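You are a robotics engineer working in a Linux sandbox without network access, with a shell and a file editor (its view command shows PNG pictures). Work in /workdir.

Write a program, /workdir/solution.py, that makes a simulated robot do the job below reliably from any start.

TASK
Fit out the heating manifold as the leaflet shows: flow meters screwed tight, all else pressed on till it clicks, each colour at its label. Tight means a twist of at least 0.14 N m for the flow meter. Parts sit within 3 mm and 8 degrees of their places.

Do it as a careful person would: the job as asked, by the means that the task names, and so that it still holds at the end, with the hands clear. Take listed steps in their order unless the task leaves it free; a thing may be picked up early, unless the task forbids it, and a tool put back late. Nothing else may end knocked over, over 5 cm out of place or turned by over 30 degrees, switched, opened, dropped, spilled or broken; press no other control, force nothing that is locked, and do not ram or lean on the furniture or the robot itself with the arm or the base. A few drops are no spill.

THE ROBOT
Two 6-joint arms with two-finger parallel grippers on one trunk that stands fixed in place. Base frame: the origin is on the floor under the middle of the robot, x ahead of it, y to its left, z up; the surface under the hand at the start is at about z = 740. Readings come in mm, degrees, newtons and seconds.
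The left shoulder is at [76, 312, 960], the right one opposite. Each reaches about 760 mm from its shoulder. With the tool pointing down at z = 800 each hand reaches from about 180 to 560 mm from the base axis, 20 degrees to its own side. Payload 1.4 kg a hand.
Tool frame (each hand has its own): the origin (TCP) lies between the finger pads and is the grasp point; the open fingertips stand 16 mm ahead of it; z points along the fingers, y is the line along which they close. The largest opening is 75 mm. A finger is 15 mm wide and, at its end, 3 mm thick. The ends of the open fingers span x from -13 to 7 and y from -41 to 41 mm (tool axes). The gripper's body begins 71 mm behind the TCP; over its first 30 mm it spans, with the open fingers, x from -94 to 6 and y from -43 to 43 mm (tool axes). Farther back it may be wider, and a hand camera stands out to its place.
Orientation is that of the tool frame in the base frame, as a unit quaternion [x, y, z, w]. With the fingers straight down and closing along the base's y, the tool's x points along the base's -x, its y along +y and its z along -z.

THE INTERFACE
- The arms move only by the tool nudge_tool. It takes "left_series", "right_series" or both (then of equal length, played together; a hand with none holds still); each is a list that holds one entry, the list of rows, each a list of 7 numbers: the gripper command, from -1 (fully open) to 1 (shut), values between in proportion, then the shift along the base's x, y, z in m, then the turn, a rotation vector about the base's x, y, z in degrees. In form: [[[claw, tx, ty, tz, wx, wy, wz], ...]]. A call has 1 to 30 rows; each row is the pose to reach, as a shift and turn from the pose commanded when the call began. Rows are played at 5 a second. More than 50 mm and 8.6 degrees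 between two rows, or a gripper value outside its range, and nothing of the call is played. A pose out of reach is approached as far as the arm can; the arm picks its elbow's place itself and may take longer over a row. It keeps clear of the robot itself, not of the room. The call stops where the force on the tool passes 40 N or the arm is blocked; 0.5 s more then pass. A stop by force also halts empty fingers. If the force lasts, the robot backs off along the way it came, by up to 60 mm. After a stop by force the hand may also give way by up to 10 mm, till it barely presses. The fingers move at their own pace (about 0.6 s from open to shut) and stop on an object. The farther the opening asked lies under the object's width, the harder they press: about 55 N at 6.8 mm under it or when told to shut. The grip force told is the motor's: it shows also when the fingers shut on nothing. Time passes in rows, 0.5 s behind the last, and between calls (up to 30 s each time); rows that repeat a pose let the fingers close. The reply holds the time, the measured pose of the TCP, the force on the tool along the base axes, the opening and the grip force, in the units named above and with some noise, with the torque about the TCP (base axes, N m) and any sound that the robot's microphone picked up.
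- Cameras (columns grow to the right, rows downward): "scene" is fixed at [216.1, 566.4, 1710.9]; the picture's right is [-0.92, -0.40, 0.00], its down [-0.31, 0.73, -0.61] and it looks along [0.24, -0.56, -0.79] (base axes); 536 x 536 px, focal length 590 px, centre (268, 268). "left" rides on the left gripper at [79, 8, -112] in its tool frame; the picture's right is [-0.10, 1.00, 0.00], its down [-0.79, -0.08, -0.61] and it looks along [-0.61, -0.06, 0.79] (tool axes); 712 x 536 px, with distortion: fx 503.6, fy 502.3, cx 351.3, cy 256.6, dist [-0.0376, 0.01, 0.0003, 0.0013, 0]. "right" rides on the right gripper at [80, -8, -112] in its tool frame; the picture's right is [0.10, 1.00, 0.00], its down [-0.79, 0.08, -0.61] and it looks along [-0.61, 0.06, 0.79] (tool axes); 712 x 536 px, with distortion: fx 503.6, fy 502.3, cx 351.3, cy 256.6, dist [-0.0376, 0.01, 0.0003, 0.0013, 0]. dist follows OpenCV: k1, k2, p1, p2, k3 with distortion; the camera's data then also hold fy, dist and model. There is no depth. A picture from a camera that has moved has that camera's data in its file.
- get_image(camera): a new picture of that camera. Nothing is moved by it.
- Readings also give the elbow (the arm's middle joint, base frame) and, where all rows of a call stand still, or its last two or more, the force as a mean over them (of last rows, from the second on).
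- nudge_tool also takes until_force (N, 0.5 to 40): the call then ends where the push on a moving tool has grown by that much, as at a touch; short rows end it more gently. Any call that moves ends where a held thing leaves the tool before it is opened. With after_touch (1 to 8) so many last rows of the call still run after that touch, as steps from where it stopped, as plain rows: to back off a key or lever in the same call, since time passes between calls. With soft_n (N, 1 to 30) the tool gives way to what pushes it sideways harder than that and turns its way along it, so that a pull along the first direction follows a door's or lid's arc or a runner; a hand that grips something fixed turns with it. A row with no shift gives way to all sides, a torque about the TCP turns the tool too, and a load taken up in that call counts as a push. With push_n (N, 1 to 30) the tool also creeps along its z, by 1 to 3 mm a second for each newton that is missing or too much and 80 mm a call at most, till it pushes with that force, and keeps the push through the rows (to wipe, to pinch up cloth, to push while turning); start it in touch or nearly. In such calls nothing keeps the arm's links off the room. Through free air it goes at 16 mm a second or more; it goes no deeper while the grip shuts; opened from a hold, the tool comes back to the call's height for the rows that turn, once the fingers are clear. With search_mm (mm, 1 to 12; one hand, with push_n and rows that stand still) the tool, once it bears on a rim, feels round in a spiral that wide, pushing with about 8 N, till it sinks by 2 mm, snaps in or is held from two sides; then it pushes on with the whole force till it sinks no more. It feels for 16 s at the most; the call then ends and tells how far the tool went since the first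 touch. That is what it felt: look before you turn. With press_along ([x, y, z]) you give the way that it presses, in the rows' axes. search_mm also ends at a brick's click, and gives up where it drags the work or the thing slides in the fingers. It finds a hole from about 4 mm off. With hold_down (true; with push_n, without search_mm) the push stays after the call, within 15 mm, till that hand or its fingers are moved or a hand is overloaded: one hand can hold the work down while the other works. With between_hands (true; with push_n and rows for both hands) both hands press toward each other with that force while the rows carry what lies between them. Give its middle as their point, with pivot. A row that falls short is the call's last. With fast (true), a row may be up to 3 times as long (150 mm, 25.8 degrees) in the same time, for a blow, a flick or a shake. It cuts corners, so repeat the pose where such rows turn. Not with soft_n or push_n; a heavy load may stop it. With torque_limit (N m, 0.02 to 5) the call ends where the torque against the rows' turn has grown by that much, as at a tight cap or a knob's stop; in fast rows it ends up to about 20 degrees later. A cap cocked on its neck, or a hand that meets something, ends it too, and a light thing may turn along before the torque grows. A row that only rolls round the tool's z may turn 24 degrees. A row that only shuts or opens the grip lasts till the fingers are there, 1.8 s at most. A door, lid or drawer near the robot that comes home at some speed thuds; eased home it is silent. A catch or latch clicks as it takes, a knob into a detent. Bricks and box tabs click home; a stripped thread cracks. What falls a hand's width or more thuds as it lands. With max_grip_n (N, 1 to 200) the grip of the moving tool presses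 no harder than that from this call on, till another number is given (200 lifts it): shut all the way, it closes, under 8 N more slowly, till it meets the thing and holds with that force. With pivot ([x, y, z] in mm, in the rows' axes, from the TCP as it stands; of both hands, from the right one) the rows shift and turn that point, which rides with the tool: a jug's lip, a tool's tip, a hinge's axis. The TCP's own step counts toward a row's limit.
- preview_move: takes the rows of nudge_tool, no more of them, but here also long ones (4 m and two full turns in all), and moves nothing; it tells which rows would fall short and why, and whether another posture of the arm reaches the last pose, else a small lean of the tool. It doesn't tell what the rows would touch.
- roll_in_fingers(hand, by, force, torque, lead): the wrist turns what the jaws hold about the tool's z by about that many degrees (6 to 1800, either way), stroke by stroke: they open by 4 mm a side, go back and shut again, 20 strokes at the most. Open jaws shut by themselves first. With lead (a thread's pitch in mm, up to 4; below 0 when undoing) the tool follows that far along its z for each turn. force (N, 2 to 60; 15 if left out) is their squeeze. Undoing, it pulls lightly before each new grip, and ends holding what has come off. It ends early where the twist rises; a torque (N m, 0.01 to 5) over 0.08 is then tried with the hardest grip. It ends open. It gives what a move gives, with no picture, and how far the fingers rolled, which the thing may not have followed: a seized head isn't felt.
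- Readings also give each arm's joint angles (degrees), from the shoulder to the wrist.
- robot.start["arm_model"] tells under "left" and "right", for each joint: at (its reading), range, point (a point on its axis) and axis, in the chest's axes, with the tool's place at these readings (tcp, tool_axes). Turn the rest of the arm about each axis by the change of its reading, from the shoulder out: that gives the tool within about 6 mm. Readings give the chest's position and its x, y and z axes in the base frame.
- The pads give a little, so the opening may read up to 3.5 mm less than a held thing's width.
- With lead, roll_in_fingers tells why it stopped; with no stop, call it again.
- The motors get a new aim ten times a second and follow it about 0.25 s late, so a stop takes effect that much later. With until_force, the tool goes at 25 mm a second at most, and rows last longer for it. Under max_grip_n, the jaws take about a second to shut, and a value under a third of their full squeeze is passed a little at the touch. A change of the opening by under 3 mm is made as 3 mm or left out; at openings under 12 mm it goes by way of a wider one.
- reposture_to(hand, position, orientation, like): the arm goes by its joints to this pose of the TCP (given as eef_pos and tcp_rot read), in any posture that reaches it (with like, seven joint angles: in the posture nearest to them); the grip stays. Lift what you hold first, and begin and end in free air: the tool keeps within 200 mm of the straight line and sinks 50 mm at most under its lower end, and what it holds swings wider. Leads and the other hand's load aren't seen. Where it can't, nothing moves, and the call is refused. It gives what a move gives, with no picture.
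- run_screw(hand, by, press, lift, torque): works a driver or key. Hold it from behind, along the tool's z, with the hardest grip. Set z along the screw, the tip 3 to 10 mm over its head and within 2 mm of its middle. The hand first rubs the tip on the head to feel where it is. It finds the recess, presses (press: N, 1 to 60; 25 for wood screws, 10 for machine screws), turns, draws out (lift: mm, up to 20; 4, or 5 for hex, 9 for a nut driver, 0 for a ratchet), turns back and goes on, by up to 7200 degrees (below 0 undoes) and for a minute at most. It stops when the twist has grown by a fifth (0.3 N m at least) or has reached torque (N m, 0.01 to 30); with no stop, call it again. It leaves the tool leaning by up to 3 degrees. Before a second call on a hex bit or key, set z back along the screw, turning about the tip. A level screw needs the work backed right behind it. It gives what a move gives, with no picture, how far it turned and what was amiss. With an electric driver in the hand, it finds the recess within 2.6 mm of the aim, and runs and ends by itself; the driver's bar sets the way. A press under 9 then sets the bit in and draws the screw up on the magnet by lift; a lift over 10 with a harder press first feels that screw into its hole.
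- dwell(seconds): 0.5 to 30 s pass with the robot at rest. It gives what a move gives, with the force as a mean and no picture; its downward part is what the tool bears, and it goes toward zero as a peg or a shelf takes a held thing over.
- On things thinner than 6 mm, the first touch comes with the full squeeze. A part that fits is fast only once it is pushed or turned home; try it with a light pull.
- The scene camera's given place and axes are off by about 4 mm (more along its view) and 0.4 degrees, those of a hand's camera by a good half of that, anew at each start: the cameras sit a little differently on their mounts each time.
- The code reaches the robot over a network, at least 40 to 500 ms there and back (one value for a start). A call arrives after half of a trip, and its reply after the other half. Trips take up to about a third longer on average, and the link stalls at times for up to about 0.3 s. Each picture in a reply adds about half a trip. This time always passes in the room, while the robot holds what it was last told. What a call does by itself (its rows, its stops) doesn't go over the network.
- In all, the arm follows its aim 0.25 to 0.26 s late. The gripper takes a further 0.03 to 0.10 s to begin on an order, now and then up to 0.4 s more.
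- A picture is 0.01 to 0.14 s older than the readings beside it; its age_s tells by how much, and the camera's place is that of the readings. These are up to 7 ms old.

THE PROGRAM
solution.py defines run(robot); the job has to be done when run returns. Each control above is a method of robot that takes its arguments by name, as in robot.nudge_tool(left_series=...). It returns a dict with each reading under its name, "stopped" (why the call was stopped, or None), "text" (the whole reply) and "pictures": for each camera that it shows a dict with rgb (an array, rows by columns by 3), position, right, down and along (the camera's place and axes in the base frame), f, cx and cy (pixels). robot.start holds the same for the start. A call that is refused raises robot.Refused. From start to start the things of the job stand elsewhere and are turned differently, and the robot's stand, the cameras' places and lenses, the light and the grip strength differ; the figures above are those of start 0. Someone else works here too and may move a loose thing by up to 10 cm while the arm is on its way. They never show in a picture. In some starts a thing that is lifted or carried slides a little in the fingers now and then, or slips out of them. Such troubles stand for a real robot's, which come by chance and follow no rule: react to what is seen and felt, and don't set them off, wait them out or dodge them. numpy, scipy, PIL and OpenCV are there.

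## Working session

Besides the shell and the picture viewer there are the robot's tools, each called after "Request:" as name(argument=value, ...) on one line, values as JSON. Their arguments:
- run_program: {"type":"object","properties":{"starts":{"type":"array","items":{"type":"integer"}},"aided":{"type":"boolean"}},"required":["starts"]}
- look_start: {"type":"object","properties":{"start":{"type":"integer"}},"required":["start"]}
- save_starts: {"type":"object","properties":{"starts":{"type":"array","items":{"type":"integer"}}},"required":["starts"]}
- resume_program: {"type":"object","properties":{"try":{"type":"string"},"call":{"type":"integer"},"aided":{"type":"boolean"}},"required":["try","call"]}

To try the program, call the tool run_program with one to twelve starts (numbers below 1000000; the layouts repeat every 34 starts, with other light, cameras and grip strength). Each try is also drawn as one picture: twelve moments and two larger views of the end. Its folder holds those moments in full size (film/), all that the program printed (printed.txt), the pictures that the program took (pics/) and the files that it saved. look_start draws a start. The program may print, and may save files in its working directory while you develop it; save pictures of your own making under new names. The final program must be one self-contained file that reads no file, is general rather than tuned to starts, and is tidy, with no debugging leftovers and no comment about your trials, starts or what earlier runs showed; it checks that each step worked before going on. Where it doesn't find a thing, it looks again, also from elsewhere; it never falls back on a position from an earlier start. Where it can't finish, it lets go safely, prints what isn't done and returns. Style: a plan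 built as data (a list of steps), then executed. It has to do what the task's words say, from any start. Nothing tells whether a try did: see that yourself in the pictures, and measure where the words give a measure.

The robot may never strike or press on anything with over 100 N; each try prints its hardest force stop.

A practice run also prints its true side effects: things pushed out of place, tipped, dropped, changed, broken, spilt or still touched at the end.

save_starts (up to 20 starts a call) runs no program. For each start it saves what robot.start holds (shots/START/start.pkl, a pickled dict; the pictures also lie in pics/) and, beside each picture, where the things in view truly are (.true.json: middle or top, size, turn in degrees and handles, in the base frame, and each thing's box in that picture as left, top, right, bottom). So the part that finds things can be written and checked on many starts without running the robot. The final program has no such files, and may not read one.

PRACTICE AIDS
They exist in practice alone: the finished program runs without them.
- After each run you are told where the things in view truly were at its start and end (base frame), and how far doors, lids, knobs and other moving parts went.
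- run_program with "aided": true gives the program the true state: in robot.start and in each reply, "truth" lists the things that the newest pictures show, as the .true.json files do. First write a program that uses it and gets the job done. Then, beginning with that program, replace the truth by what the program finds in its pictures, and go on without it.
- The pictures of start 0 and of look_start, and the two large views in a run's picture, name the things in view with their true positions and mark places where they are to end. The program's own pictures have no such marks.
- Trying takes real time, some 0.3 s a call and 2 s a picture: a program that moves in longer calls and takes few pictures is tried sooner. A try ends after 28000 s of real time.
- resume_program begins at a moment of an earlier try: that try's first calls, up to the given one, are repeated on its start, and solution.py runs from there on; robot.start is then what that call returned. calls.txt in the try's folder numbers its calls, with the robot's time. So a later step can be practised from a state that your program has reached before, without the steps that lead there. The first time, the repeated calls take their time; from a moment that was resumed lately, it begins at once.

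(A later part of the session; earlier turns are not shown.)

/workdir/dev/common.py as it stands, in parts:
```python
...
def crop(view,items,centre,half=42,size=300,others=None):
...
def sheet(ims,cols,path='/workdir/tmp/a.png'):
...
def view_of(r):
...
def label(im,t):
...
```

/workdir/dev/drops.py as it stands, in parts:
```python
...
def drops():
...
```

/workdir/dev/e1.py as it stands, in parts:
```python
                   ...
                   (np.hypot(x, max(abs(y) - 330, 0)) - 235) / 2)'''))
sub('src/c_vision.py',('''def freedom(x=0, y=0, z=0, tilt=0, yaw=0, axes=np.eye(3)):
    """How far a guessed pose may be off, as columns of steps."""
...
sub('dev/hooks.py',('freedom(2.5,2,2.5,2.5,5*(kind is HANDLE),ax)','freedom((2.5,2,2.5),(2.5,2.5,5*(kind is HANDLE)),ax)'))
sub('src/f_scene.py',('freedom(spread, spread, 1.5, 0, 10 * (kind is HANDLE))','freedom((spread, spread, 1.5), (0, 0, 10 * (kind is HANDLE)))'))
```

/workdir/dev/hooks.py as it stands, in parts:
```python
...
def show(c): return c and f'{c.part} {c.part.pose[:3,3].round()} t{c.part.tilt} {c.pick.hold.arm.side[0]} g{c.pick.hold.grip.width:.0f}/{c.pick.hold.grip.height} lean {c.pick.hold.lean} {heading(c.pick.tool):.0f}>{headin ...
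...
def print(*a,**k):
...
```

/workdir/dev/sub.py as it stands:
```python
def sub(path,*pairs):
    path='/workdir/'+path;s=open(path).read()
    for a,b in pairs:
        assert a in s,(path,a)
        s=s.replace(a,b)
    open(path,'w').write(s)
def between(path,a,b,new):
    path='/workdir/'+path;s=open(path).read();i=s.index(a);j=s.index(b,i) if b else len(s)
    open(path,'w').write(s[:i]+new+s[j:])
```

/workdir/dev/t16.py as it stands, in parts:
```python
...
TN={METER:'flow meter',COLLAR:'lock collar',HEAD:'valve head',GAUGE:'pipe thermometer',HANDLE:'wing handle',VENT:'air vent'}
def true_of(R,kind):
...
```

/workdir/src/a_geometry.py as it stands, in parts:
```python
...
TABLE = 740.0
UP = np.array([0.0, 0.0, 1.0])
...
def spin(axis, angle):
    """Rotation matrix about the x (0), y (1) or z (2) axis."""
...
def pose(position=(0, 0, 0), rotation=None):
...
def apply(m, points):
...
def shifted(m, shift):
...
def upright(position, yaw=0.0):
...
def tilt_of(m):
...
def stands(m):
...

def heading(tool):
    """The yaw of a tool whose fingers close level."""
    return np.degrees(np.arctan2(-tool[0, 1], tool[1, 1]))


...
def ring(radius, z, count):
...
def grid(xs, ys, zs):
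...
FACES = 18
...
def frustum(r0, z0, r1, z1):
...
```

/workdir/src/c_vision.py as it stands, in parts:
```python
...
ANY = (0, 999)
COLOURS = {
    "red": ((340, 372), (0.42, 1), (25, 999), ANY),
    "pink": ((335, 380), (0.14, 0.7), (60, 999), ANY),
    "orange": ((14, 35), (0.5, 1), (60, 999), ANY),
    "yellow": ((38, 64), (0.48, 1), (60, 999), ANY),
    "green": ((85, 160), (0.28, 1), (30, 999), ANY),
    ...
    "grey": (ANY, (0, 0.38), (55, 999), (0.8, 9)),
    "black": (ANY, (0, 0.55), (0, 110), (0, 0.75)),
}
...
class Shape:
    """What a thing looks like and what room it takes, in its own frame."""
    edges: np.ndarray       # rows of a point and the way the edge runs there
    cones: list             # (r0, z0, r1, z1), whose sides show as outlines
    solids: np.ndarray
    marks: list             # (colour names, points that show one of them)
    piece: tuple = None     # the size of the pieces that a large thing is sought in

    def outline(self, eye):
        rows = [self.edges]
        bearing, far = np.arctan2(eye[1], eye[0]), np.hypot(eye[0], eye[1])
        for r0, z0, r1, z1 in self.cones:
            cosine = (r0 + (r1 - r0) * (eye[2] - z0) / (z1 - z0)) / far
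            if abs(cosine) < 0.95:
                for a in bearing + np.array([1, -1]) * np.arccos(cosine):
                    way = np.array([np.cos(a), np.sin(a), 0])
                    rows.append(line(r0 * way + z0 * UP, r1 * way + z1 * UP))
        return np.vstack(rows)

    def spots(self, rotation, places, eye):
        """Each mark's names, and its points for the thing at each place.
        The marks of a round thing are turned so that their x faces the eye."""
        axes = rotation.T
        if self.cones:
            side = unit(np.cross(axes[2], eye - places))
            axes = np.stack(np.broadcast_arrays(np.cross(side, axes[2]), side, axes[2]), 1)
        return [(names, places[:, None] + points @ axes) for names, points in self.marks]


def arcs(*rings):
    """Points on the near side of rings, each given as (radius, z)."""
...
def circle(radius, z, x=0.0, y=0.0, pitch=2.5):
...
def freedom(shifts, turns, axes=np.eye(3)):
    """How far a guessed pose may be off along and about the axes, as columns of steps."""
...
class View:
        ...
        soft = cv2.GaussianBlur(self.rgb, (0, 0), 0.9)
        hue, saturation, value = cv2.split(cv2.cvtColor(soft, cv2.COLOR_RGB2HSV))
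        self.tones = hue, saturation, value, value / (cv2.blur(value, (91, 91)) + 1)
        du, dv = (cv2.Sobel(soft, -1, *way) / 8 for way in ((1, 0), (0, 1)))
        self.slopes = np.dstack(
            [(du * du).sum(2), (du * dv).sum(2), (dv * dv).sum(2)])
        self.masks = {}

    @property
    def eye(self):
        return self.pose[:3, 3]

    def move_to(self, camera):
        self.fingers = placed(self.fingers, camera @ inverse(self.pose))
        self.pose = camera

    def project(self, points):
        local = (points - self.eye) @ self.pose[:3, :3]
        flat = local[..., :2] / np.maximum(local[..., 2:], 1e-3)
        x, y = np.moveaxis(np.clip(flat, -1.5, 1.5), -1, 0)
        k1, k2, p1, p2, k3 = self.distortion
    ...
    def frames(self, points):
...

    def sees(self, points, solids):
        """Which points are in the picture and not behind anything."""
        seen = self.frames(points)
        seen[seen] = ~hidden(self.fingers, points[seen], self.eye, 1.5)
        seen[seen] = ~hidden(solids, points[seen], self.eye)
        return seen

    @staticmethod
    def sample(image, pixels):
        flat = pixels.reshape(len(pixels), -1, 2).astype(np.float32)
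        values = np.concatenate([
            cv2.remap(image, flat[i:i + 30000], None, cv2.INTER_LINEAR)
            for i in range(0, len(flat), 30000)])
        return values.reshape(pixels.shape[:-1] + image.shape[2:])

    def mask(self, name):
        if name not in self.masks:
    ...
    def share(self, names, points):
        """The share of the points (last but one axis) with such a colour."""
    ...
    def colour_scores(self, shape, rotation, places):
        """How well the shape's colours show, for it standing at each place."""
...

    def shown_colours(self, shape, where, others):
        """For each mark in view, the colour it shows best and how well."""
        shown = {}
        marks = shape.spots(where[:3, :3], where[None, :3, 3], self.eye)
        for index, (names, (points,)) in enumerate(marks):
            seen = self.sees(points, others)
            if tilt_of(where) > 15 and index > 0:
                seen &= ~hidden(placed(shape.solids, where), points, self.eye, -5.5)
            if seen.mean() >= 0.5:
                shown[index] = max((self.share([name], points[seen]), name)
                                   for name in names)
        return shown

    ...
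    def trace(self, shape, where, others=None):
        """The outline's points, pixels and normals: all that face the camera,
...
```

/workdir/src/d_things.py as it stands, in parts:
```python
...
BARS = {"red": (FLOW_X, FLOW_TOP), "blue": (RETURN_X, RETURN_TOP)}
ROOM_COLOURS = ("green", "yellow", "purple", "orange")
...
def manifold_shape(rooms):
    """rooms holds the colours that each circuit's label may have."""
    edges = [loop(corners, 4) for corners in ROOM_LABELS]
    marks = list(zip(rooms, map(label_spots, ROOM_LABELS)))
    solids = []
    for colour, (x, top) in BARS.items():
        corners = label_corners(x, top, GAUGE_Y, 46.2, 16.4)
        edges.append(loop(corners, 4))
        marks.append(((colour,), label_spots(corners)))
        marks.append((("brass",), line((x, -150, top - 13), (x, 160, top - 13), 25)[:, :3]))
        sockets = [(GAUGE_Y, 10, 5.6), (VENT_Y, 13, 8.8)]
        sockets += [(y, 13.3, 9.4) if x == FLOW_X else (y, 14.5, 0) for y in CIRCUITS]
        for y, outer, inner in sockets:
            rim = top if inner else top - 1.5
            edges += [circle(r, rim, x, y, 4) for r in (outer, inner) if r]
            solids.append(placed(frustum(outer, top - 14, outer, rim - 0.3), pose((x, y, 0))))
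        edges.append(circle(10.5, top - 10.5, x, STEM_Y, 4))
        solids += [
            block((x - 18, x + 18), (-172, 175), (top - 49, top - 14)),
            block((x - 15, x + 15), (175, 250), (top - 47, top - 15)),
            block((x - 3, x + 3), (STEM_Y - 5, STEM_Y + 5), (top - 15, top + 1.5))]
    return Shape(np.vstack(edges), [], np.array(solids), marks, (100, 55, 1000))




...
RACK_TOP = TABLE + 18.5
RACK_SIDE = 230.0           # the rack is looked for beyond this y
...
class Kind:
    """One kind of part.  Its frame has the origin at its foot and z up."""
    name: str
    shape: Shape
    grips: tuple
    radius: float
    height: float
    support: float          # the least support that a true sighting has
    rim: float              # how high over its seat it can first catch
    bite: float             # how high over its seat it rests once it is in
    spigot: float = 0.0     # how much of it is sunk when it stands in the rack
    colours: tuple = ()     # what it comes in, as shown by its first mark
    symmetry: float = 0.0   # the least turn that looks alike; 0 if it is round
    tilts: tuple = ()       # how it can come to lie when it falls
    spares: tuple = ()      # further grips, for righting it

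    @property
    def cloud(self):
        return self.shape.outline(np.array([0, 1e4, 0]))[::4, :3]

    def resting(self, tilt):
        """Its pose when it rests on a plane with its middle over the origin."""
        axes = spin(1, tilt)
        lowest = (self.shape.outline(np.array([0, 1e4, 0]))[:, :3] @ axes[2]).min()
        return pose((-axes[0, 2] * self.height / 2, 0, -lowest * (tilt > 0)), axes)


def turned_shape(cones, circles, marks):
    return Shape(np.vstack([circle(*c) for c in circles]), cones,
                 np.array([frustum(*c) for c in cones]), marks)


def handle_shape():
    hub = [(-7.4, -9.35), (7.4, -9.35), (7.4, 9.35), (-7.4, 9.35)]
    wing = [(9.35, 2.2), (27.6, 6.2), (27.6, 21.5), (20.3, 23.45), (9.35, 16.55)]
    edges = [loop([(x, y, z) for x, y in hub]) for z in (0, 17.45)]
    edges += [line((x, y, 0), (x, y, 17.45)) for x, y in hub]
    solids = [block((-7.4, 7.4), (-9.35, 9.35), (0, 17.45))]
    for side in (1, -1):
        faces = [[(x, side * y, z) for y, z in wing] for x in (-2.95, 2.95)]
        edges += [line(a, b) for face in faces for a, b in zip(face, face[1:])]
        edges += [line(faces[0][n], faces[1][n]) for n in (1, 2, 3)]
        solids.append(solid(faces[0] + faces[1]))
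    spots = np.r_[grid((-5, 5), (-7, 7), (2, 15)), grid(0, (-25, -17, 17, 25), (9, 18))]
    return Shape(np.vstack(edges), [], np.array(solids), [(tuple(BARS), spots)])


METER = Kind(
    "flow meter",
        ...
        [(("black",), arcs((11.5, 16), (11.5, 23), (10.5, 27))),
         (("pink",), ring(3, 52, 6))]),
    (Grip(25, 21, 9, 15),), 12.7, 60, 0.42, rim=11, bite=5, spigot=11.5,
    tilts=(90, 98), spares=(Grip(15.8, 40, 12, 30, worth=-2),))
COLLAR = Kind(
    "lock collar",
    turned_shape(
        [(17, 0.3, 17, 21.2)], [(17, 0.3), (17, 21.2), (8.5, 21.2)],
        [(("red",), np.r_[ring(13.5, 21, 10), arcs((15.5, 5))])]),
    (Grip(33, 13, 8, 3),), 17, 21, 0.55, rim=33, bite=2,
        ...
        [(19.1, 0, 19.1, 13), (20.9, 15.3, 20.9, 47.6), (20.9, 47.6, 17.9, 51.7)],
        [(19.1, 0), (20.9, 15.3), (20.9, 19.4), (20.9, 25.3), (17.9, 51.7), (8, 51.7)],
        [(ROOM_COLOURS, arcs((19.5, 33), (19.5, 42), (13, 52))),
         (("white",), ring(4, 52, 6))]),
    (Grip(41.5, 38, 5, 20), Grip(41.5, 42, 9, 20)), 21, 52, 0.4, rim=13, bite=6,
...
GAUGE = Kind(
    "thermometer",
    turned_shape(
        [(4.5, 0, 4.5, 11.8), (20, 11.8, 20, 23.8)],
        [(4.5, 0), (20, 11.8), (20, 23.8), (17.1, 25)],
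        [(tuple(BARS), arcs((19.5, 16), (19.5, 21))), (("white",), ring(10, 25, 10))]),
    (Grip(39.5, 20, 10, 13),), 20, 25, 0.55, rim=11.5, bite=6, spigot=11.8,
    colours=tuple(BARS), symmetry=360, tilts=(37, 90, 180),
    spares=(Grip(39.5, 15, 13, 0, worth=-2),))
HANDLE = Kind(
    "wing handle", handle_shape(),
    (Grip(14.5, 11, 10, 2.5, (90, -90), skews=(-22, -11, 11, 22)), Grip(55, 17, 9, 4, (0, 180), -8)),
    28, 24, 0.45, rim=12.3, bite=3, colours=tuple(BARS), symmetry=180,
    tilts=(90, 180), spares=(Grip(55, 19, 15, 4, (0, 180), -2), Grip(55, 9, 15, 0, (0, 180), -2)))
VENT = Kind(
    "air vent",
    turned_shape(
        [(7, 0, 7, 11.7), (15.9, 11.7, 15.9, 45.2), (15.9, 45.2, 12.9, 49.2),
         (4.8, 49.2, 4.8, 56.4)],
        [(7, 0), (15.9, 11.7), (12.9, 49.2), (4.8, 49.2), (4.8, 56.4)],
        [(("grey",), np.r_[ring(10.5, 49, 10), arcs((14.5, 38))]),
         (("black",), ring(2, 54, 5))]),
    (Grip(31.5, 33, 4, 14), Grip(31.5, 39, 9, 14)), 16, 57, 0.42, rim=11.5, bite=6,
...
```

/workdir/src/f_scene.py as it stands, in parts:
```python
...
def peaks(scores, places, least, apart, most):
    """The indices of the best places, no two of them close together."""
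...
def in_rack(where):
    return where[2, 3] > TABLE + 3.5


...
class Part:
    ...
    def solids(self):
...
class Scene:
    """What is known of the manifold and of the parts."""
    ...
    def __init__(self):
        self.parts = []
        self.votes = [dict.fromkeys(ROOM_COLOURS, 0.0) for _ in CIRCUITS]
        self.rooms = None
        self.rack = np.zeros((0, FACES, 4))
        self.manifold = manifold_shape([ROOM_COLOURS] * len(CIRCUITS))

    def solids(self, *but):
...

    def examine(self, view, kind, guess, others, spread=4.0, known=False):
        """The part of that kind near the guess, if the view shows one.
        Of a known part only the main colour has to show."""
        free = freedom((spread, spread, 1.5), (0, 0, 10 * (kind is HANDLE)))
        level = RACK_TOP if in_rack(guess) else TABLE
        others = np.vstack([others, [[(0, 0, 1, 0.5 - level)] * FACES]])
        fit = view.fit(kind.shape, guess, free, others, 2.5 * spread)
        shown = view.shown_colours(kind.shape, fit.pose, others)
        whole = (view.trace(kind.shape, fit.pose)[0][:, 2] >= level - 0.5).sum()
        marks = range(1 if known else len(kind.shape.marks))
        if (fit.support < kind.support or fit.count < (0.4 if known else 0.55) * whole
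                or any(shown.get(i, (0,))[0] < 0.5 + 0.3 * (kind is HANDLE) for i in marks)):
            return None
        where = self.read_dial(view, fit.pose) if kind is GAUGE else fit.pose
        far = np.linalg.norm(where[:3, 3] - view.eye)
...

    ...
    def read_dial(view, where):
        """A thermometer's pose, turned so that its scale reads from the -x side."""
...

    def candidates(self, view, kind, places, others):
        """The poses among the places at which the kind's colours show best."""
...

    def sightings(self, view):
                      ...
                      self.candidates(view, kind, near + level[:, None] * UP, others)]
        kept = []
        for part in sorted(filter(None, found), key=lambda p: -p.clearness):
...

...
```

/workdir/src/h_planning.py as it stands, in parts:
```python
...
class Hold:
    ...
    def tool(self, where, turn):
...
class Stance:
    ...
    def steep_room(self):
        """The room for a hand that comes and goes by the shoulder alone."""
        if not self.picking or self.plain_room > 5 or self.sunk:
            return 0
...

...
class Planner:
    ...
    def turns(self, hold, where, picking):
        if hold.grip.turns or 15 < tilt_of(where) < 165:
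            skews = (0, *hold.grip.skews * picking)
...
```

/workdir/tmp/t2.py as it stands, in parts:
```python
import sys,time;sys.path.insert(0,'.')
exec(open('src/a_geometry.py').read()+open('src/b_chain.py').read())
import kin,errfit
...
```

View /workdir/tmp/a.png

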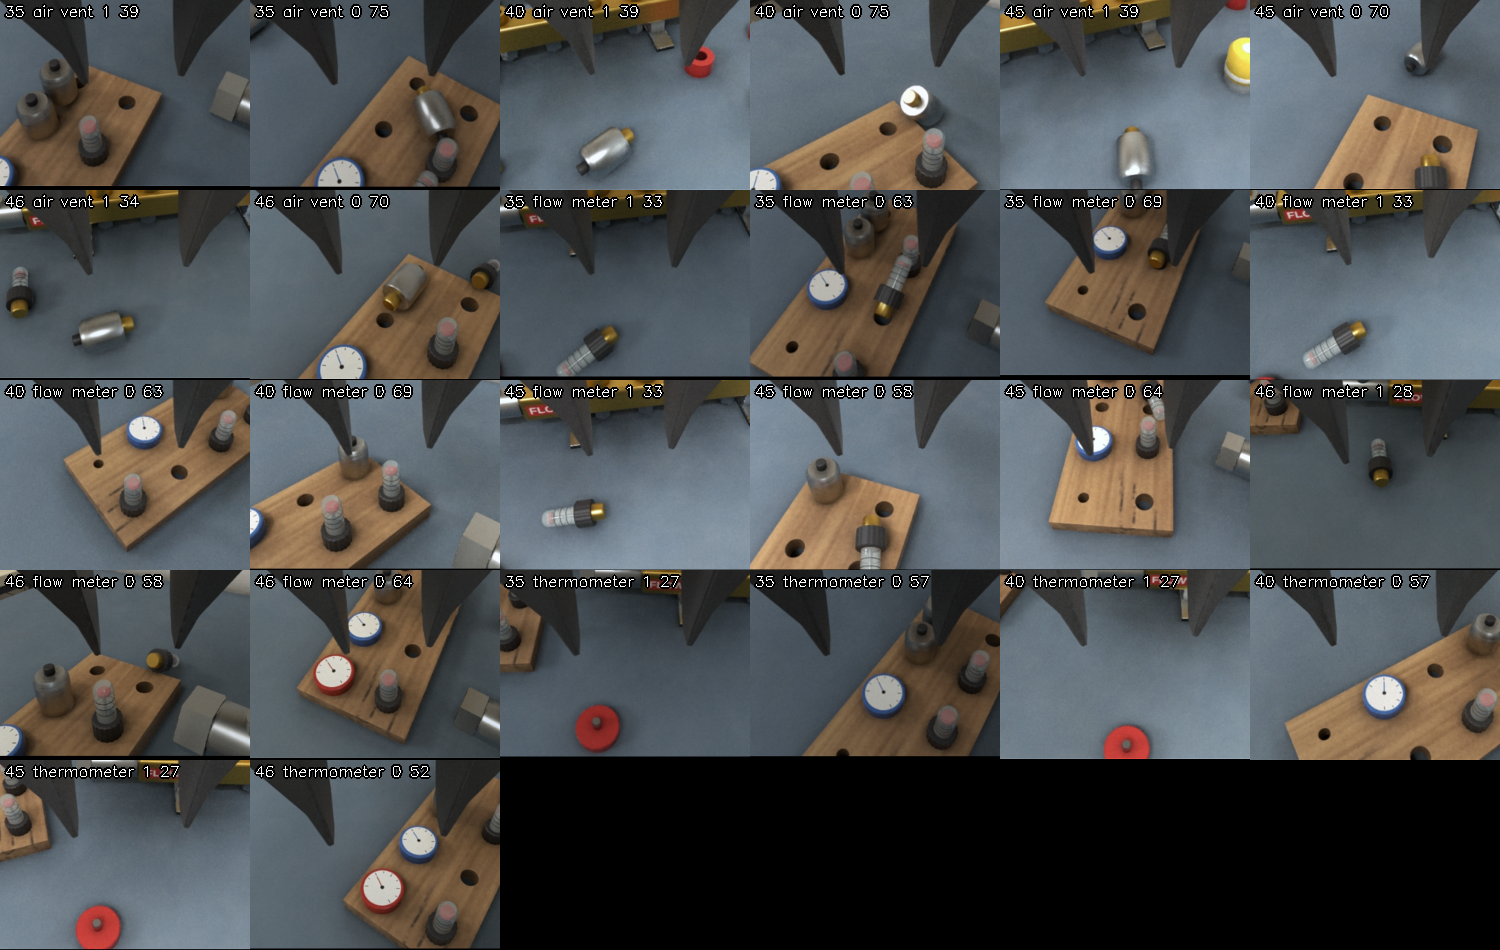

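```bash
cd /workdir/dev; cat > e2.py <<'E'
from sub import *
sub('src/a_geometry.py',('''def heading(tool):
    """The yaw of a tool whose fingers close level."""
    return np.degrees(np.arctan2(-tool[0, 1], tool[1, 1]))''','''def lies(m):
    return 15 <= tilt_of(m) < 165


def heading(m):
    """The yaw of a pose whose y axis is level, however it is pitched."""
    return np.degrees(np.arctan2(-m[0, 1], m[1, 1]))'''))
sub('src/c_vision.py',('if tilt_of(where) > 15 and index > 0:','if index > 0 and not stands(where):'))
sub('src/h_planning.py',('if hold.grip.turns or 15 < tilt_of(where) < 165:','if hold.grip.turns or lies(where):'))
sub('src/d_things.py',
('''         (("pink",), ring(3, 52, 6))]),''','''         (("pink",), ring(3, 52, 6)), SPIGOT_MARK]),'''),
('''         (("black",), ring(2, 54, 5))]),''','''         (("black",), ring(2, 54, 5)), SPIGOT_MARK]),'''),
('''METER = Kind(''','''SPIGOT_MARK = (("brass",), arcs((5, 2), (5, 6)))
METER = Kind('''),
('[(17, 0.3), (17, 21.2), (8.5, 21.2)]','[(14, 0.3), (17, 0.3), (17, 21.2), (8.5, 21.2)]'),
('[(19.1, 0), (20.9, 15.3), (20.9, 19.4), (20.9, 25.3), (17.9, 51.7), (8, 51.7)],','[(15, 0), (19.1, 0), (20.9, 15.3), (20.9, 19.4), (20.9, 25.3), (17.9, 51.7), (8, 51.7)],'),
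('tilts=(90, 98)','tilts=(99,)'),
)
between('src/f_scene.py','    def examine(','    @staticmethod\n    def read_dial','''    def examine(self, view, kind, guess, others, known=False):
        """The part of that kind near the guess, if the view shows one.
        Of a known part, a good outline and a little of its main colour will do."""
        lying, middle = lies(guess), kind.height / 2 * UP
        free = freedom((4, 4, 1.5 + 4 * lying), (0, 8 * lying, 10 * (lying or kind is HANDLE)),
                       spin(2, heading(guess)))
        level = RACK_TOP if in_rack(guess) else TABLE
        others = np.vstack([others, [[(0, 0, 1, 0.5 - level)] * FACES]])
        guesses = [guess] + [guess @ pose(2 * middle, spin(1, 180))] * (kind is COLLAR)
        fit = max((view.fit(kind.shape, where, free, others, 10, apply(where, middle))
                   for where in guesses), key=lambda fit: fit.support)
        shown = view.shown_colours(kind.shape, fit.pose, others)
        whole = (view.trace(kind.shape, fit.pose)[0][:, 2] >= level - 0.5).sum()
        shares = [shown.get(i, (0,))[0] for i in range(len(kind.shape.marks[:2]))]
        if known:
            shares = [shares[0] + max(0, fit.support - kind.support)]
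        elif not stands(guess):
            shares = [shares[0], max([shown[i][0] for i in shown if i], default=1)]
        if (fit.support < kind.support or fit.count < (0.4 if known else 0.55) * whole
                or 0 not in shown or min(shares) < 0.5 + 0.3 * (kind is HANDLE)):
            return None
        where = self.read_dial(view, fit.pose) if kind is GAUGE and stands(guess) else fit.pose
        far = np.linalg.norm(where[:3, 3] - view.eye)
        return Part(kind, shown[0][1] if kind.colours else "", where,
                    clearness=fit.support * fit.count / whole * 300 / far)

''')
between('src/f_scene.py','    def candidates(','        kept = []','''    def candidates(self, view, kind, tilt, places, others):
        """The poses, resting on the places, at which the kind's colours show best."""
        rest, (names, points) = kind.resting(tilt), kind.shape.marks[0]
        patch = grid((-8, 0, 8), (-8, 0, 8), apply(rest, points[0, 2] * UP)[2])
        places = places[view.share(names, places[:, None] + patch) > 0.05]
        if not len(places):
            return []
        rests = [upright((0, 0, 0), yaw) @ rest for yaw in
                 (range(0, 360, 15) if lies(rest) else range(0, 180, 12) if kind is HANDLE else [0])]
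        scores = np.hstack([view.colour_scores(kind.shape, m[:3, :3], places + m[:3, 3])
                            for m in rests])
        scores = (scores[:2].min(0) if tilt == 0 else
                  np.minimum(scores[0], scores.mean(0) + 0.25) + 0.1 * scores.mean(0))
        ends = np.vstack([np.c_[places + m[:3, 3], places + apply(m, kind.height * UP)]
                          for m in rests])
        likely = scores > 0.55
        scores[likely] *= view.sees(ends[likely, 3:], others)
        best = (peaks(scores, ends, 0.55, 9, 50) if lies(rest) else
                peaks(scores, ends[:, :3], 0.55, 0.8 * kind.radius, 14))
        return [shifted(rests[i // len(places)], places[i % len(places)]) for i in best]

    def footings(self, kind, places):
        """The tilts that parts of the kind are sought with, each with its places."""
        left = places[:, 1:2] > RACK_SIDE
        table, rack = places + TABLE * UP, places + RACK_TOP * UP
        footings = [(0, np.where(left & (kind.spigot > 0), rack - kind.spigot * UP, table))]
        if kind in self.upset:
            footings += [(tilt, level) for tilt in kind.tilts for level in (table, rack[left[:, 0]])]
            footings += [(0, level[left[:, 0]]) for level in (table, rack)]
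        return footings

    def sightings(self, view):
        """The parts that the view shows on the table or in the rack."""
        others = self.solids(*[p for p in self.parts if p.state == "loose"])
        near = self.PLACES + (TABLE + 25) * UP
        near = self.PLACES[(np.linalg.norm(near - view.eye, axis=1) < 560)
                           & view.frames(near)]
        found = [self.examine(view, kind, guess, others) for kind in self.KINDS
                 for tilt, places in self.footings(kind, near) if len(places)
                 for guess in self.candidates(view, kind, tilt, places, others)]
''')
sub('src/f_scene.py',('''    return where[2, 3] > TABLE + 3.5''','''    return stands(where) and where[2, 3] > TABLE + 3.5'''),
('''        self.rooms = None
''','''        self.rooms = None
        self.upset = set()      # the kinds of which a part may have fallen
'''))
sub('src/h_planning.py',('''        if not self.picking or self.plain_room > 5 or self.sunk:''','''        if not self.picking or self.plain_room > 5 or in_rack(self.where):'''),
('''    @property
    def sunk(self):
        return stands(self.where) and in_rack(self.where)

''',''))
E
python e2.py; cat > t17.py <<'E'
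from t16 import *
import time
want=sys.argv[1].split(',');ims=[]
for s,k,h,R,n in sorted(drops(),key=lambda d:d[1].name):
    if not any(w in k.name for w in want): continue
    t=true_of(R,k);c=t and np.array(t['centre'])-(534.6,-77.3,0);row=[]
    for j,r in enumerate(R):
        v=view_of(r);sc=Scene();sc.KINDS=(k,);sc.upset={k};t0=time.time();S=sc.sightings(v)
        T=[np.r_[np.array(x['centre'])-(534.6,-77.3,0),x['tilt']] for x in r['truth'] or [] if x['name']==TN[k]]
        for p in S:
            x=min(T,key=lambda x:np.linalg.norm(x[:3]-p.middle),default=np.zeros(4));d=np.linalg.norm(x[:3]-p.middle)
            ok=d<7 and abs(x[3]-tilt_of(p.pose))<12
            if ok and x[3]<10: continue
            if k is VENT and stands(p.pose): continue
            row.append(f'{j}:{"ok" if ok else "BAD"}(d{d:.0f} t{tilt_of(p.pose):.0f} c{p.clearness:.2f})')
            if not ok or '-a' in sys.argv: ims.append(label(crop(v,[(k.shape,p.pose,(255,0,255))],p.middle,45,187),f'{s} {n+j} {p.clearness:.2f} t{tilt_of(p.pose):.0f}'))
    print(s,k.name[:6],n,t and t['tilt'],*row,f'{time.time()-t0:.0f}s',flush=True)
if ims: sheet(ims,8)
E
python t17.py meter,vent -a
```

```text
35 air ve 38 None 5s
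35 air ve 74 None 5s
40 air ve 38 None 2s
40 air ve 74 None 5s
45 air ve 38 None 2s
45 air ve 69 None 6s
46 air ve 33 None 3s
46 air ve 69 None 0:BAD(d865 t87 c0.48) 0:BAD(d854 t96 c0.28) 1:BAD(d868 t88 c0.49) 5s
35 flow m 32 99 1:ok(d1 t101 c0.43) 1s
35 flow m 62 65 0:BAD(d20 t93 c0.47) 0:BAD(d10 t0 c0.46) 2:BAD(d8 t0 c0.47) 2:ok(d1 t97 c0.46) 2s
35 flow m 68 94 0:ok(d1 t94 c0.53) 2:ok(d3 t93 c0.61) 2s
40 flow m 32 99 1:ok(d3 t98 c0.48) 1s
40 flow m 62 0 0:BAD(d19 t0 c0.61) 1:BAD(d15 t0 c0.68) 2:BAD(d7 t0 c0.71) 2:ok(d3 t97 c0.48) 2s
40 flow m 68 0 0:BAD(d15 t0 c0.78) 1:BAD(d14 t0 c0.75) 2s
45 flow m 32 99 1:ok(d2 t100 c0.65) 1s
45 flow m 57 99 0:ok(d2 t97 c0.67) 2:BAD(d13 t0 c0.66) 2:ok(d1 t99 c0.56) 2s
45 flow m 63 0 0:ok(d3 t99 c0.59) 1:BAD(d14 t0 c0.75) 1:BAD(d22 t102 c0.46) 2:ok(d3 t96 c0.64) 2s
46 flow m 27 99 0:ok(d3 t100 c0.64) 0:BAD(d16 t0 c0.43) 1:ok(d2 t100 c0.63) 2:ok(d1 t98 c0.62) 1s
46 flow m 57 122 0:BAD(d12 t103 c0.34) 2s
46 flow m 63 0 0:BAD(d14 t0 c0.75) 0:ok(d4 t92 c0.34) 2:ok(d4 t95 c0.51) 2:BAD(d21 t106 c0.41) 2s
35 thermo 26 180 1:ok(d1 t180 c0.84) 1:BAD(d18 t0 c0.39) 1s
35 thermo 56 0 2:BAD(d8 t34 c0.63) 2:ok(d2 t180 c0.45) 3s
40 thermo 26 180 2:ok(d3 t180 c0.83) 2s
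40 thermo 56 0 2:BAD(d13 t35 c0.56) 0s
45 thermo 26 180 2:ok(d2 t180 c0.87) 1s
46 thermo 51 0 1:BAD(d7 t29 c0.67) 1:BAD(d8 t25 c0.60) 2:BAD(d8 t26 c0.62) 2:BAD(d11 t180 c0.61) 1s
```

View /workdir/tmp/a.png

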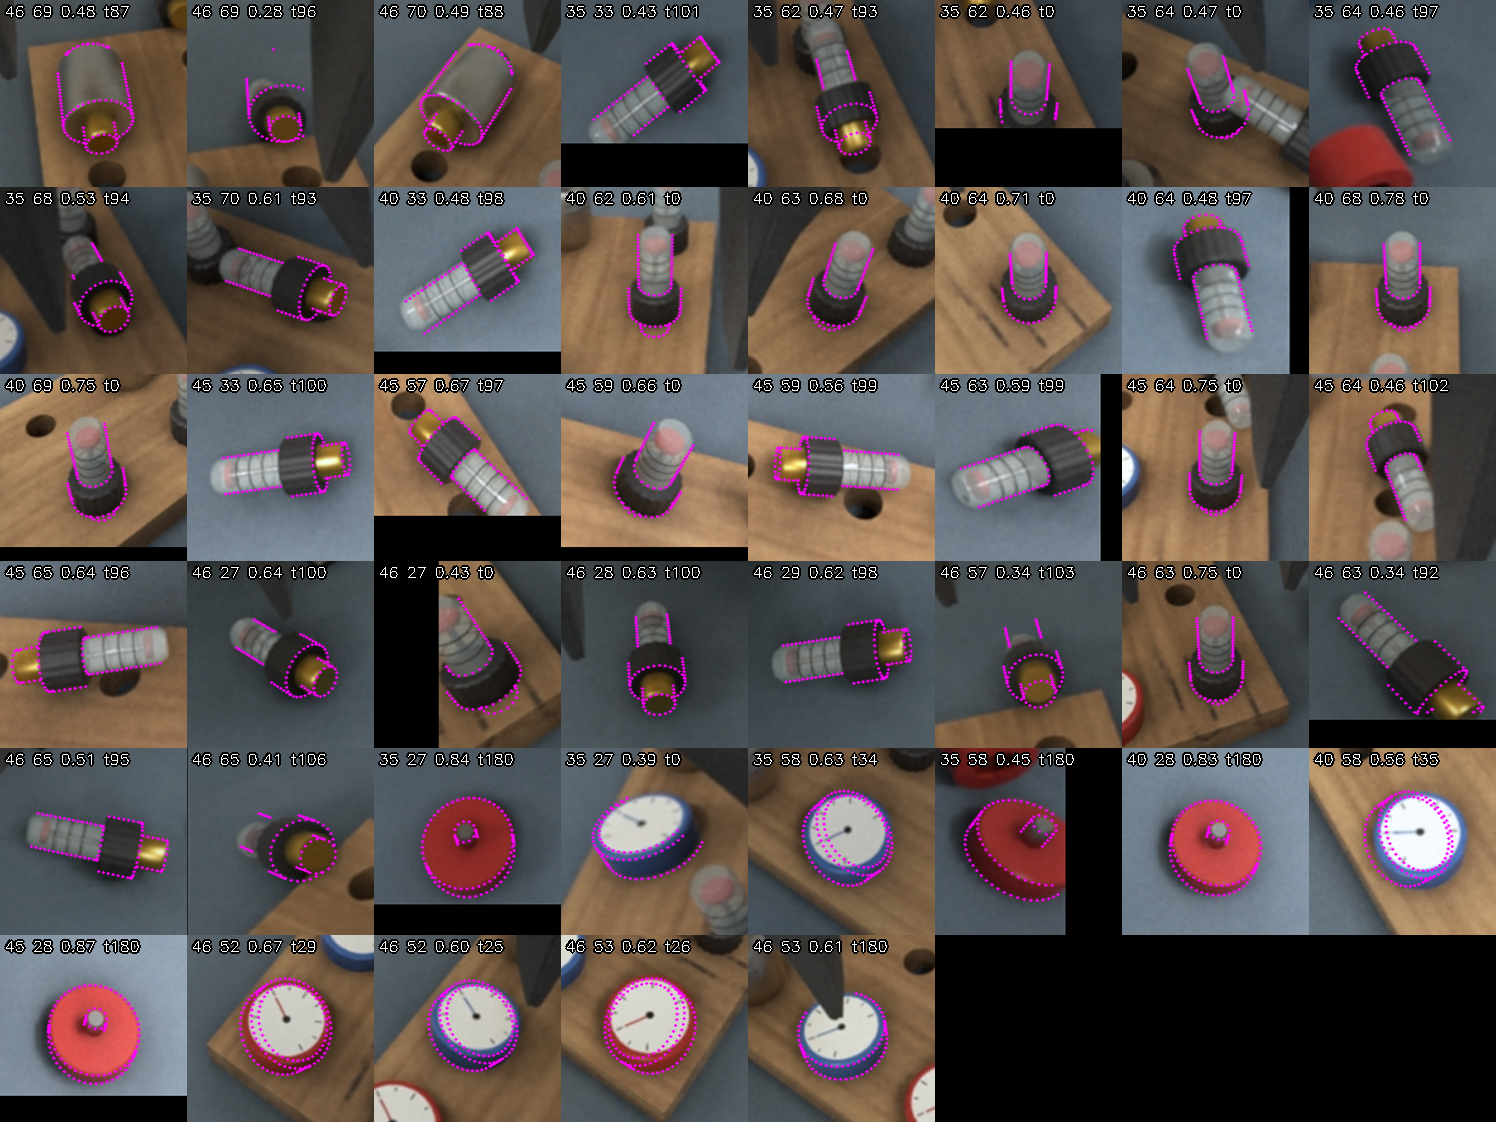

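```bash
cd /workdir/dev; cat > t18.py <<'E'
from t16 import *
ims=[]
for s,k,h,R,n in drops():
    if k is not VENT: continue
    for j,r in enumerate(R):
        v=view_of(r);sc=Scene();near=sc.PLACES+(TABLE+25)*UP;near=sc.PLACES[(np.linalg.norm(near-v.eye,axis=1)<450)&v.frames(near)]
        best=[]
        for lev in (TABLE,RACK_TOP):
            pl=near+lev*UP;pl=pl[(pl[:,1]>230)|(lev==TABLE)]
            pl=pl[v.share(('brass',),pl[:,None]+ring(22,16,24))>0.02]
            if not len(pl): continue
            rests=[upright((0,0,0),y)@k.resting(90) for y in range(0,360,15)]
            S=np.hstack([v.colour_scores(k.shape,m[:3,:3],pl+m[:3,3]) for m in rests]);ends=np.vstack([np.c_[pl+m[:3,3],pl+apply(m,57*UP)] for m in rests])
            for i in peaks(S.mean(0),ends,.45,9,60):
                g=shifted(rests[i//len(pl)],pl[i%len(pl)]);f=v.fit(k.shape,g,freedom((4,4,5),(0,8,10),spin(2,heading(g))),sc.solids(),10,apply(g,28*UP))
                if f.count>50: best.append((f.support,f,S[:,i]))
        if not best: continue
        sup,f,S=max(best,key=lambda b:b[0])
        if sup<.4: continue
        sp=k.shape.spots(f.pose[:3,:3],f.pose[None,:3,3],v.eye);pts=dataclass and Shape(None,[1],None,[((),arcs((14.5,20),(14.5,30),(14.5,40)))]).spots(f.pose[:3,:3],f.pose[None,:3,3],v.eye)[0][1][0]
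        T=np.array([v.sample(t,v.project(pts)[None])[0] for t in v.tones])
        print(s,n+j,f'{sup:.2f}',S,{i:round(float(x[0]),1) for i,x in v.shown_colours(k.shape,f.pose,sc.solids()).items()},'sat',np.percentile(T[1],[20,50,80]),'rel',np.percentile(T[3],[20,50,80]))
        ims.append(label(crop(v,[(k.shape,f.pose,(255,0,255))],apply(f.pose,28*UP),45,187),f'{s} {n+j} {sup:.2f}'))
sheet(ims,8)
E
python t18.py
```

```text
35 74 0.44 [1.00 1.00 1.00] {0: 0.3, 1: 1.0, 2: 0.9} sat [0.07 0.12 0.22] rel [0.83 0.97 1.23]
35 76 0.43 [0.66 1.00 0.68] {0: 0.7, 2: 0.6} sat [0.03 0.04 0.05] rel [1.21 1.34 1.39]Traceback (most recent call last):
  File "/workdir/dev/t18.py", line 10, in <module>
    pl=pl[v.share(('brass',),pl[:,None]+ring(22,16,24))>0.02]
          ~~~~~~~^^^^^^^^^^^^^^^^^^^^^^^^^^^^^^^^^^^^^^
  File "/workdir/src/c_vision.py", line 164, in share
    return self.sample(mask, self.project(points)).mean(-1)
           ~~~~~~~~~~~^^^^^^^^^^^^^^^^^^^^^^^^^^^^
  File "/workdir/src/c_vision.py", line 145, in sample
    flat = pixels.reshape(len(pixels), -1, 2).astype(np.float32)
           ~~~~~~~~~~~~~~^^^^^^^^^^^^^^^^^^^^
ValueError: cannot reshape array of size 0 into shape (0,newaxis,2)
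```

View /workdir/tmp/a.png

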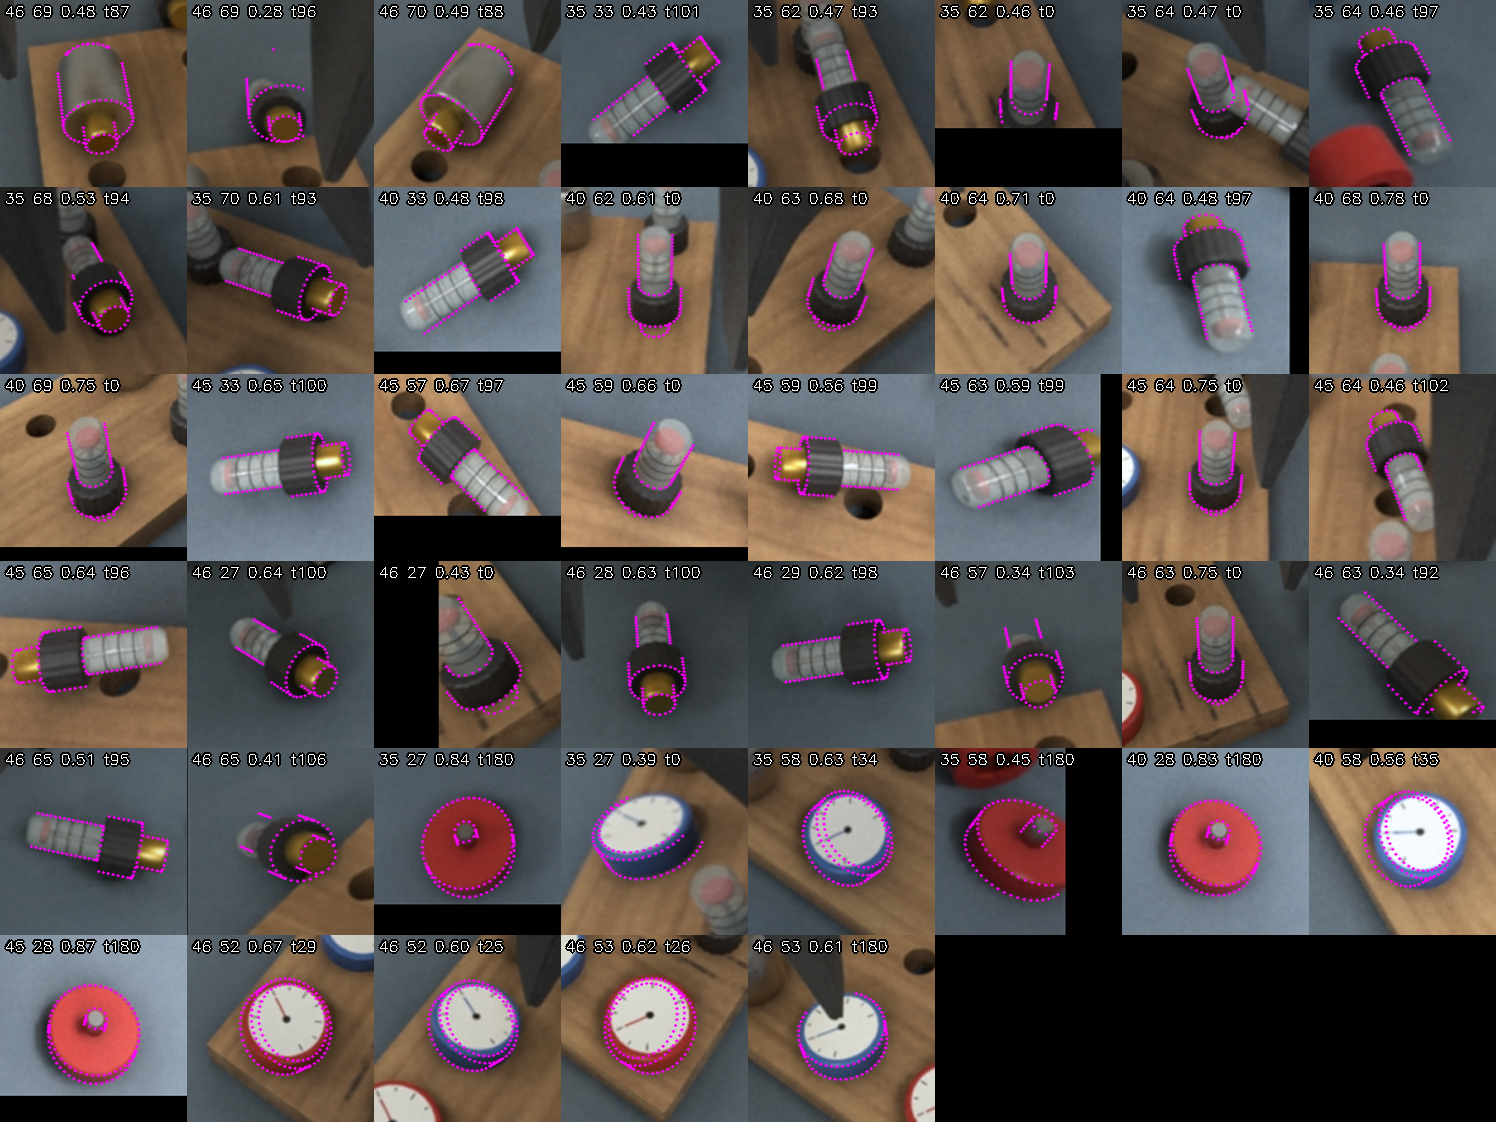

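```bash
cd /workdir/dev; python - <<'E'
from sub import *
sub('dev/t18.py',("            pl=pl[v.share","            if not len(pl): continue\n            pl=pl[v.share"),("ims=[]","ims=[];COLOURS['grey']=(ANY,(0,.17),(45,999),ANY)"),('if sup<.4','if sup<.33'))
sub('src/c_vision.py',('pixels.reshape(len(pixels), -1, 2)','pixels.reshape(len(pixels), -1, 2)'))
E
python t18.py
```

```text
35 39 0.38 [0.81 1.00 1.00] {0: 1.0, 1: 1.0, 2: 0.4} sat [0.07 0.13 0.16] rel [0.71 0.96 1.18]
35 74 0.45 [0.60 1.00 1.00] {0: 0.0, 2: 0.7} sat [0.45 0.47 0.50] rel [0.85 1.14 1.35]
35 75 0.37 [0.44 1.00 0.91] {2: 0.8} sat [0.07 0.11 0.23] rel [0.61 0.98 1.19]
35 76 0.42 [0.53 1.00 1.00] {0: 0.5, 1: 1.0, 2: 1.0} sat [0.07 0.08 0.27] rel [0.80 0.90 1.10]
40 39 0.39 [0.73 1.00 1.00] {} sat [0.04 0.64 0.70] rel [0.62 0.98 1.13]
40 40 0.46 [1.00 1.00 1.00] {2: 1.0} sat [0.03 0.04 0.19] rel [0.71 0.73 0.97]
45 38 0.38 [1.00 1.00 1.00] {2: 1.0} sat [0.48 0.60 0.67] rel [1.24 1.54 1.87]
45 39 0.41 [0.58 1.00 1.00] {0: 0.3, 1: 1.0, 2: 0.3} sat [0.56 0.66 0.66] rel [1.21 1.32 1.33]
45 40 0.64 [0.73 1.00 1.00] {0: 0.8, 1: 1.0, 2: 1.0} sat [0.03 0.08 0.13] rel [0.75 0.90 1.41]
45 69 0.38 [0.67 1.00 0.89] {0: 0.7, 1: 1.0, 2: 0.7} sat [0.45 0.45 0.48] rel [0.82 1.22 1.35]
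45 70 0.44 [0.38 0.95 1.00] {0: 0.0, 1: 1.0, 2: 1.0} sat [0.43 0.45 0.46] rel [0.60 1.21 1.27]
45 71 0.33 [0.87 1.00 1.00] {2: 0.1} sat [0.03 0.16 0.23] rel [0.62 1.00 1.09]
46 34 0.34 [1.00 1.00 1.00] {0: 1.0, 1: 0.6} sat [0.09 0.09 0.13] rel [0.75 0.79 0.93]
46 69 0.43 [0.80 0.81 1.00] {0: 0.0, 1: 0.1} sat [0.07 0.50 0.66] rel [0.61 0.91 1.07]
46 70 0.36 [0.59 0.97 1.00] {0: 0.0, 1: 1.0, 2: 1.0} sat [0.48 0.48 0.51] rel [0.78 1.18 1.31]
```

View /workdir/tmp/a.png

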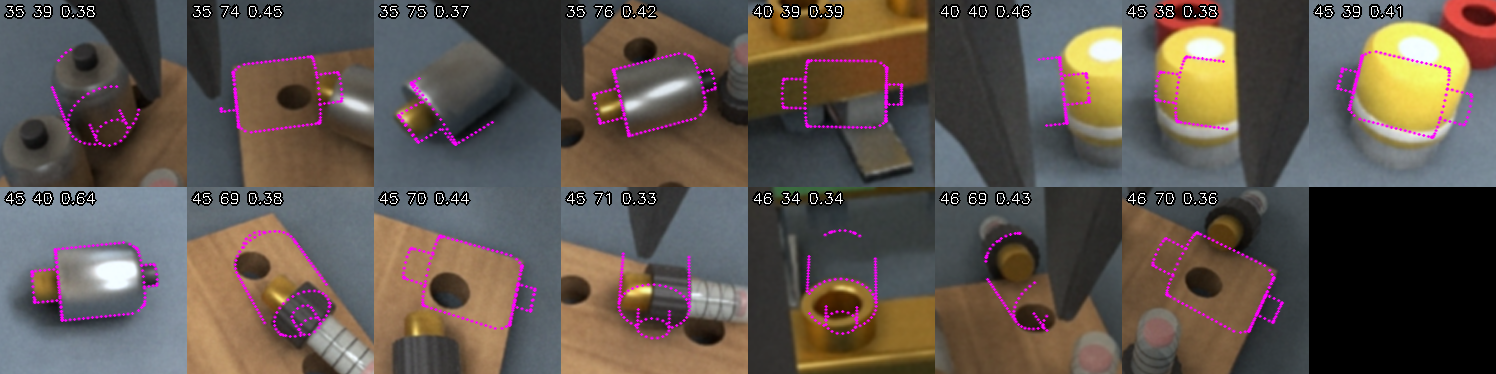

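```bash
cd /workdir/dev; cat > e3.py <<'E'
from sub import *
sub('src/c_vision.py',('''    "black": (ANY''','''    "metal": (ANY, (0, 0.2), (40, 999), ANY),
    "black": (ANY'''),
('''    piece: tuple = None ''','''    flanks: list = None     # the marks that serve when it has fallen over
    piece: tuple = None '''),
('''        axes = rotation.T
''','''        axes, marks = rotation.T, self.marks if stands(rotation) else self.flanks
'''),('for names, points in self.marks]','for names, points in marks]'),
('points, self.eye, -5.5)','points, self.eye, -2.5)'),
('''    def shown_colours(self, shape, where, others):''','''    def shown_colours(self, shape, where, others):'''))
sub('src/d_things.py',('marks, (100, 55, 1000))','marks, piece=(100, 55, 1000))'),
('''def turned_shape(cones, circles, marks):
    return Shape(np.vstack([circle(*c) for c in circles]), cones,
                 np.array([frustum(*c) for c in cones]), marks)''','''def turned_shape(cones, circles, marks, flanks):
    return Shape(np.vstack([circle(*c) for c in circles]), cones,
                 np.array([frustum(*c) for c in cones]), marks, flanks)'''),
('''    return Shape(np.vstack(edges), [], np.array(solids), [(tuple(BARS), spots)])''','''    marks = [(tuple(BARS), spots)]
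    return Shape(np.vstack(edges), [], np.array(solids), marks, marks)'''),
('''ring(3, 52, 6)), SPIGOT_MARK]),''','''ring(3, 52, 6))],
        [(("black",), arcs((11, 16), (11, 23))), SPIGOT_MARK,
         (("metal", "pink"), arcs((6, 38), (6, 50)))]),'''),
('''ring(2, 54, 5)), SPIGOT_MARK]),''','''ring(2, 54, 5))],
        [(("metal",), arcs((14, 19), (14, 29), (14, 39))), SPIGOT_MARK,
         (("black",), arcs((3, 54)))]),'''),
('arcs((5, 2), (5, 6))','arcs((5.2, 3), (5.2, 7))'),
('''arcs((15.5, 5))])]),''','''arcs((15.5, 5))])],
        [(("red",), arcs((15.5, 4), (15.5, 17)))]),'''),
('''         (("white",), ring(4, 52, 6))]),''','''         (("white",), ring(4, 52, 6))],
        [(ROOM_COLOURS, arcs((19.5, 30), (19.5, 43))), (("metal",), arcs((18, 4), (18, 10))),
         (("metal",), arcs((20.5, 22.3)))]),'''),
('''        [(tuple(BARS), arcs((19.5, 16), (19.5, 21))), (("white",), ring(10, 25, 10))]),''',
'''        [(tuple(BARS), arcs((19.5, 16), (19.5, 21))), (("white",), ring(10, 25, 10))],
        [(tuple(BARS), arcs((19.5, 15), (19.5, 20))), (("white",), ring(10, 25, 10)),
         (tuple(BARS), ring(15, 11.8, 10))]),'''),
('''    colours: tuple = ()  ''','''    showing: float = 0.5    # how much of its first mark has to show
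    colours: tuple = ()  '''),
('colours=tuple(BARS), symmetry=360','showing=0.3, colours=tuple(BARS), symmetry=360'),
('bite=3, colours=tuple(BARS)','bite=3, showing=0.8, colours=tuple(BARS)'),
)
between('src/f_scene.py','        shares = [shown.get','        where = self.read_dial','''        shares = [shown[i][0] for i in shown if i and not known]
        if (0 not in shown or shown[0][0] < kind.showing or min(shares, default=1) < 0.5
                or (not known and len(shown) < len(kind.shape.marks))
                or fit.support < kind.support or fit.count < (0.4 if known else 0.55) * whole):
            return None
''')
between('src/f_scene.py','        scores = (scores[:2]','        ends = ','''        scores[0] += max(0.5 - kind.showing, 0)
        scores = scores.min(0) if tilt == 0 else np.minimum(
            scores[0], np.sort(scores, 0)[-2:].mean(0)) + 0.1 * scores.mean(0)
''')
sub('src/f_scene.py',('peaks(scores, ends, 0.55, 9, 50)','peaks(scores, ends, 0.7, 9, 150)'),
('''Of a known part, a good outline and a little of its main colour will do.''','Of a known part only the main colour has to show.'),
('''        rest, (names, points) = kind.resting(tilt), kind.shape.marks[0]
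''','''        rest = kind.resting(tilt)
        names, points = (kind.shape.flanks if tilt else kind.shape.marks)[0]
'''),
('''            footings += [(0, level[left[:, 0]]) for level in (table, rack)]
''',''))
E
python e3.py;  python t17.py vent,thermo -a
```

```text
35 air ve 38 None 7s
35 air ve 74 None 0:BAD(d850 t89 c0.41) 2:BAD(d847 t89 c0.31) 7s
40 air ve 38 None 2:BAD(d788 t90 c0.57) 4s
40 air ve 74 None 7s
45 air ve 38 None 0:BAD(d796 t88 c0.54) 2:BAD(d795 t88 c0.63) 3s
45 air ve 69 None 7s
46 air ve 33 None 1:BAD(d790 t87 c0.50) 4s
46 air ve 69 None 2:BAD(d836 t96 c0.43) 7s
35 thermo 26 180 1:ok(d1 t180 c0.84) 2:ok(d1 t180 c0.68) 3s
35 thermo 56 0 1:BAD(d9 t31 c0.62) 2:BAD(d8 t34 c0.63) 2:ok(d2 t180 c0.45) 5s
40 thermo 26 180 2:ok(d3 t180 c0.83) 3s
40 thermo 56 0 1:BAD(d13 t34 c0.60) 2:BAD(d12 t28 c0.64) 0s
45 thermo 26 180 1:ok(d1 t180 c0.70) 2:ok(d2 t180 c0.87) 3s
46 thermo 51 0 1s
```

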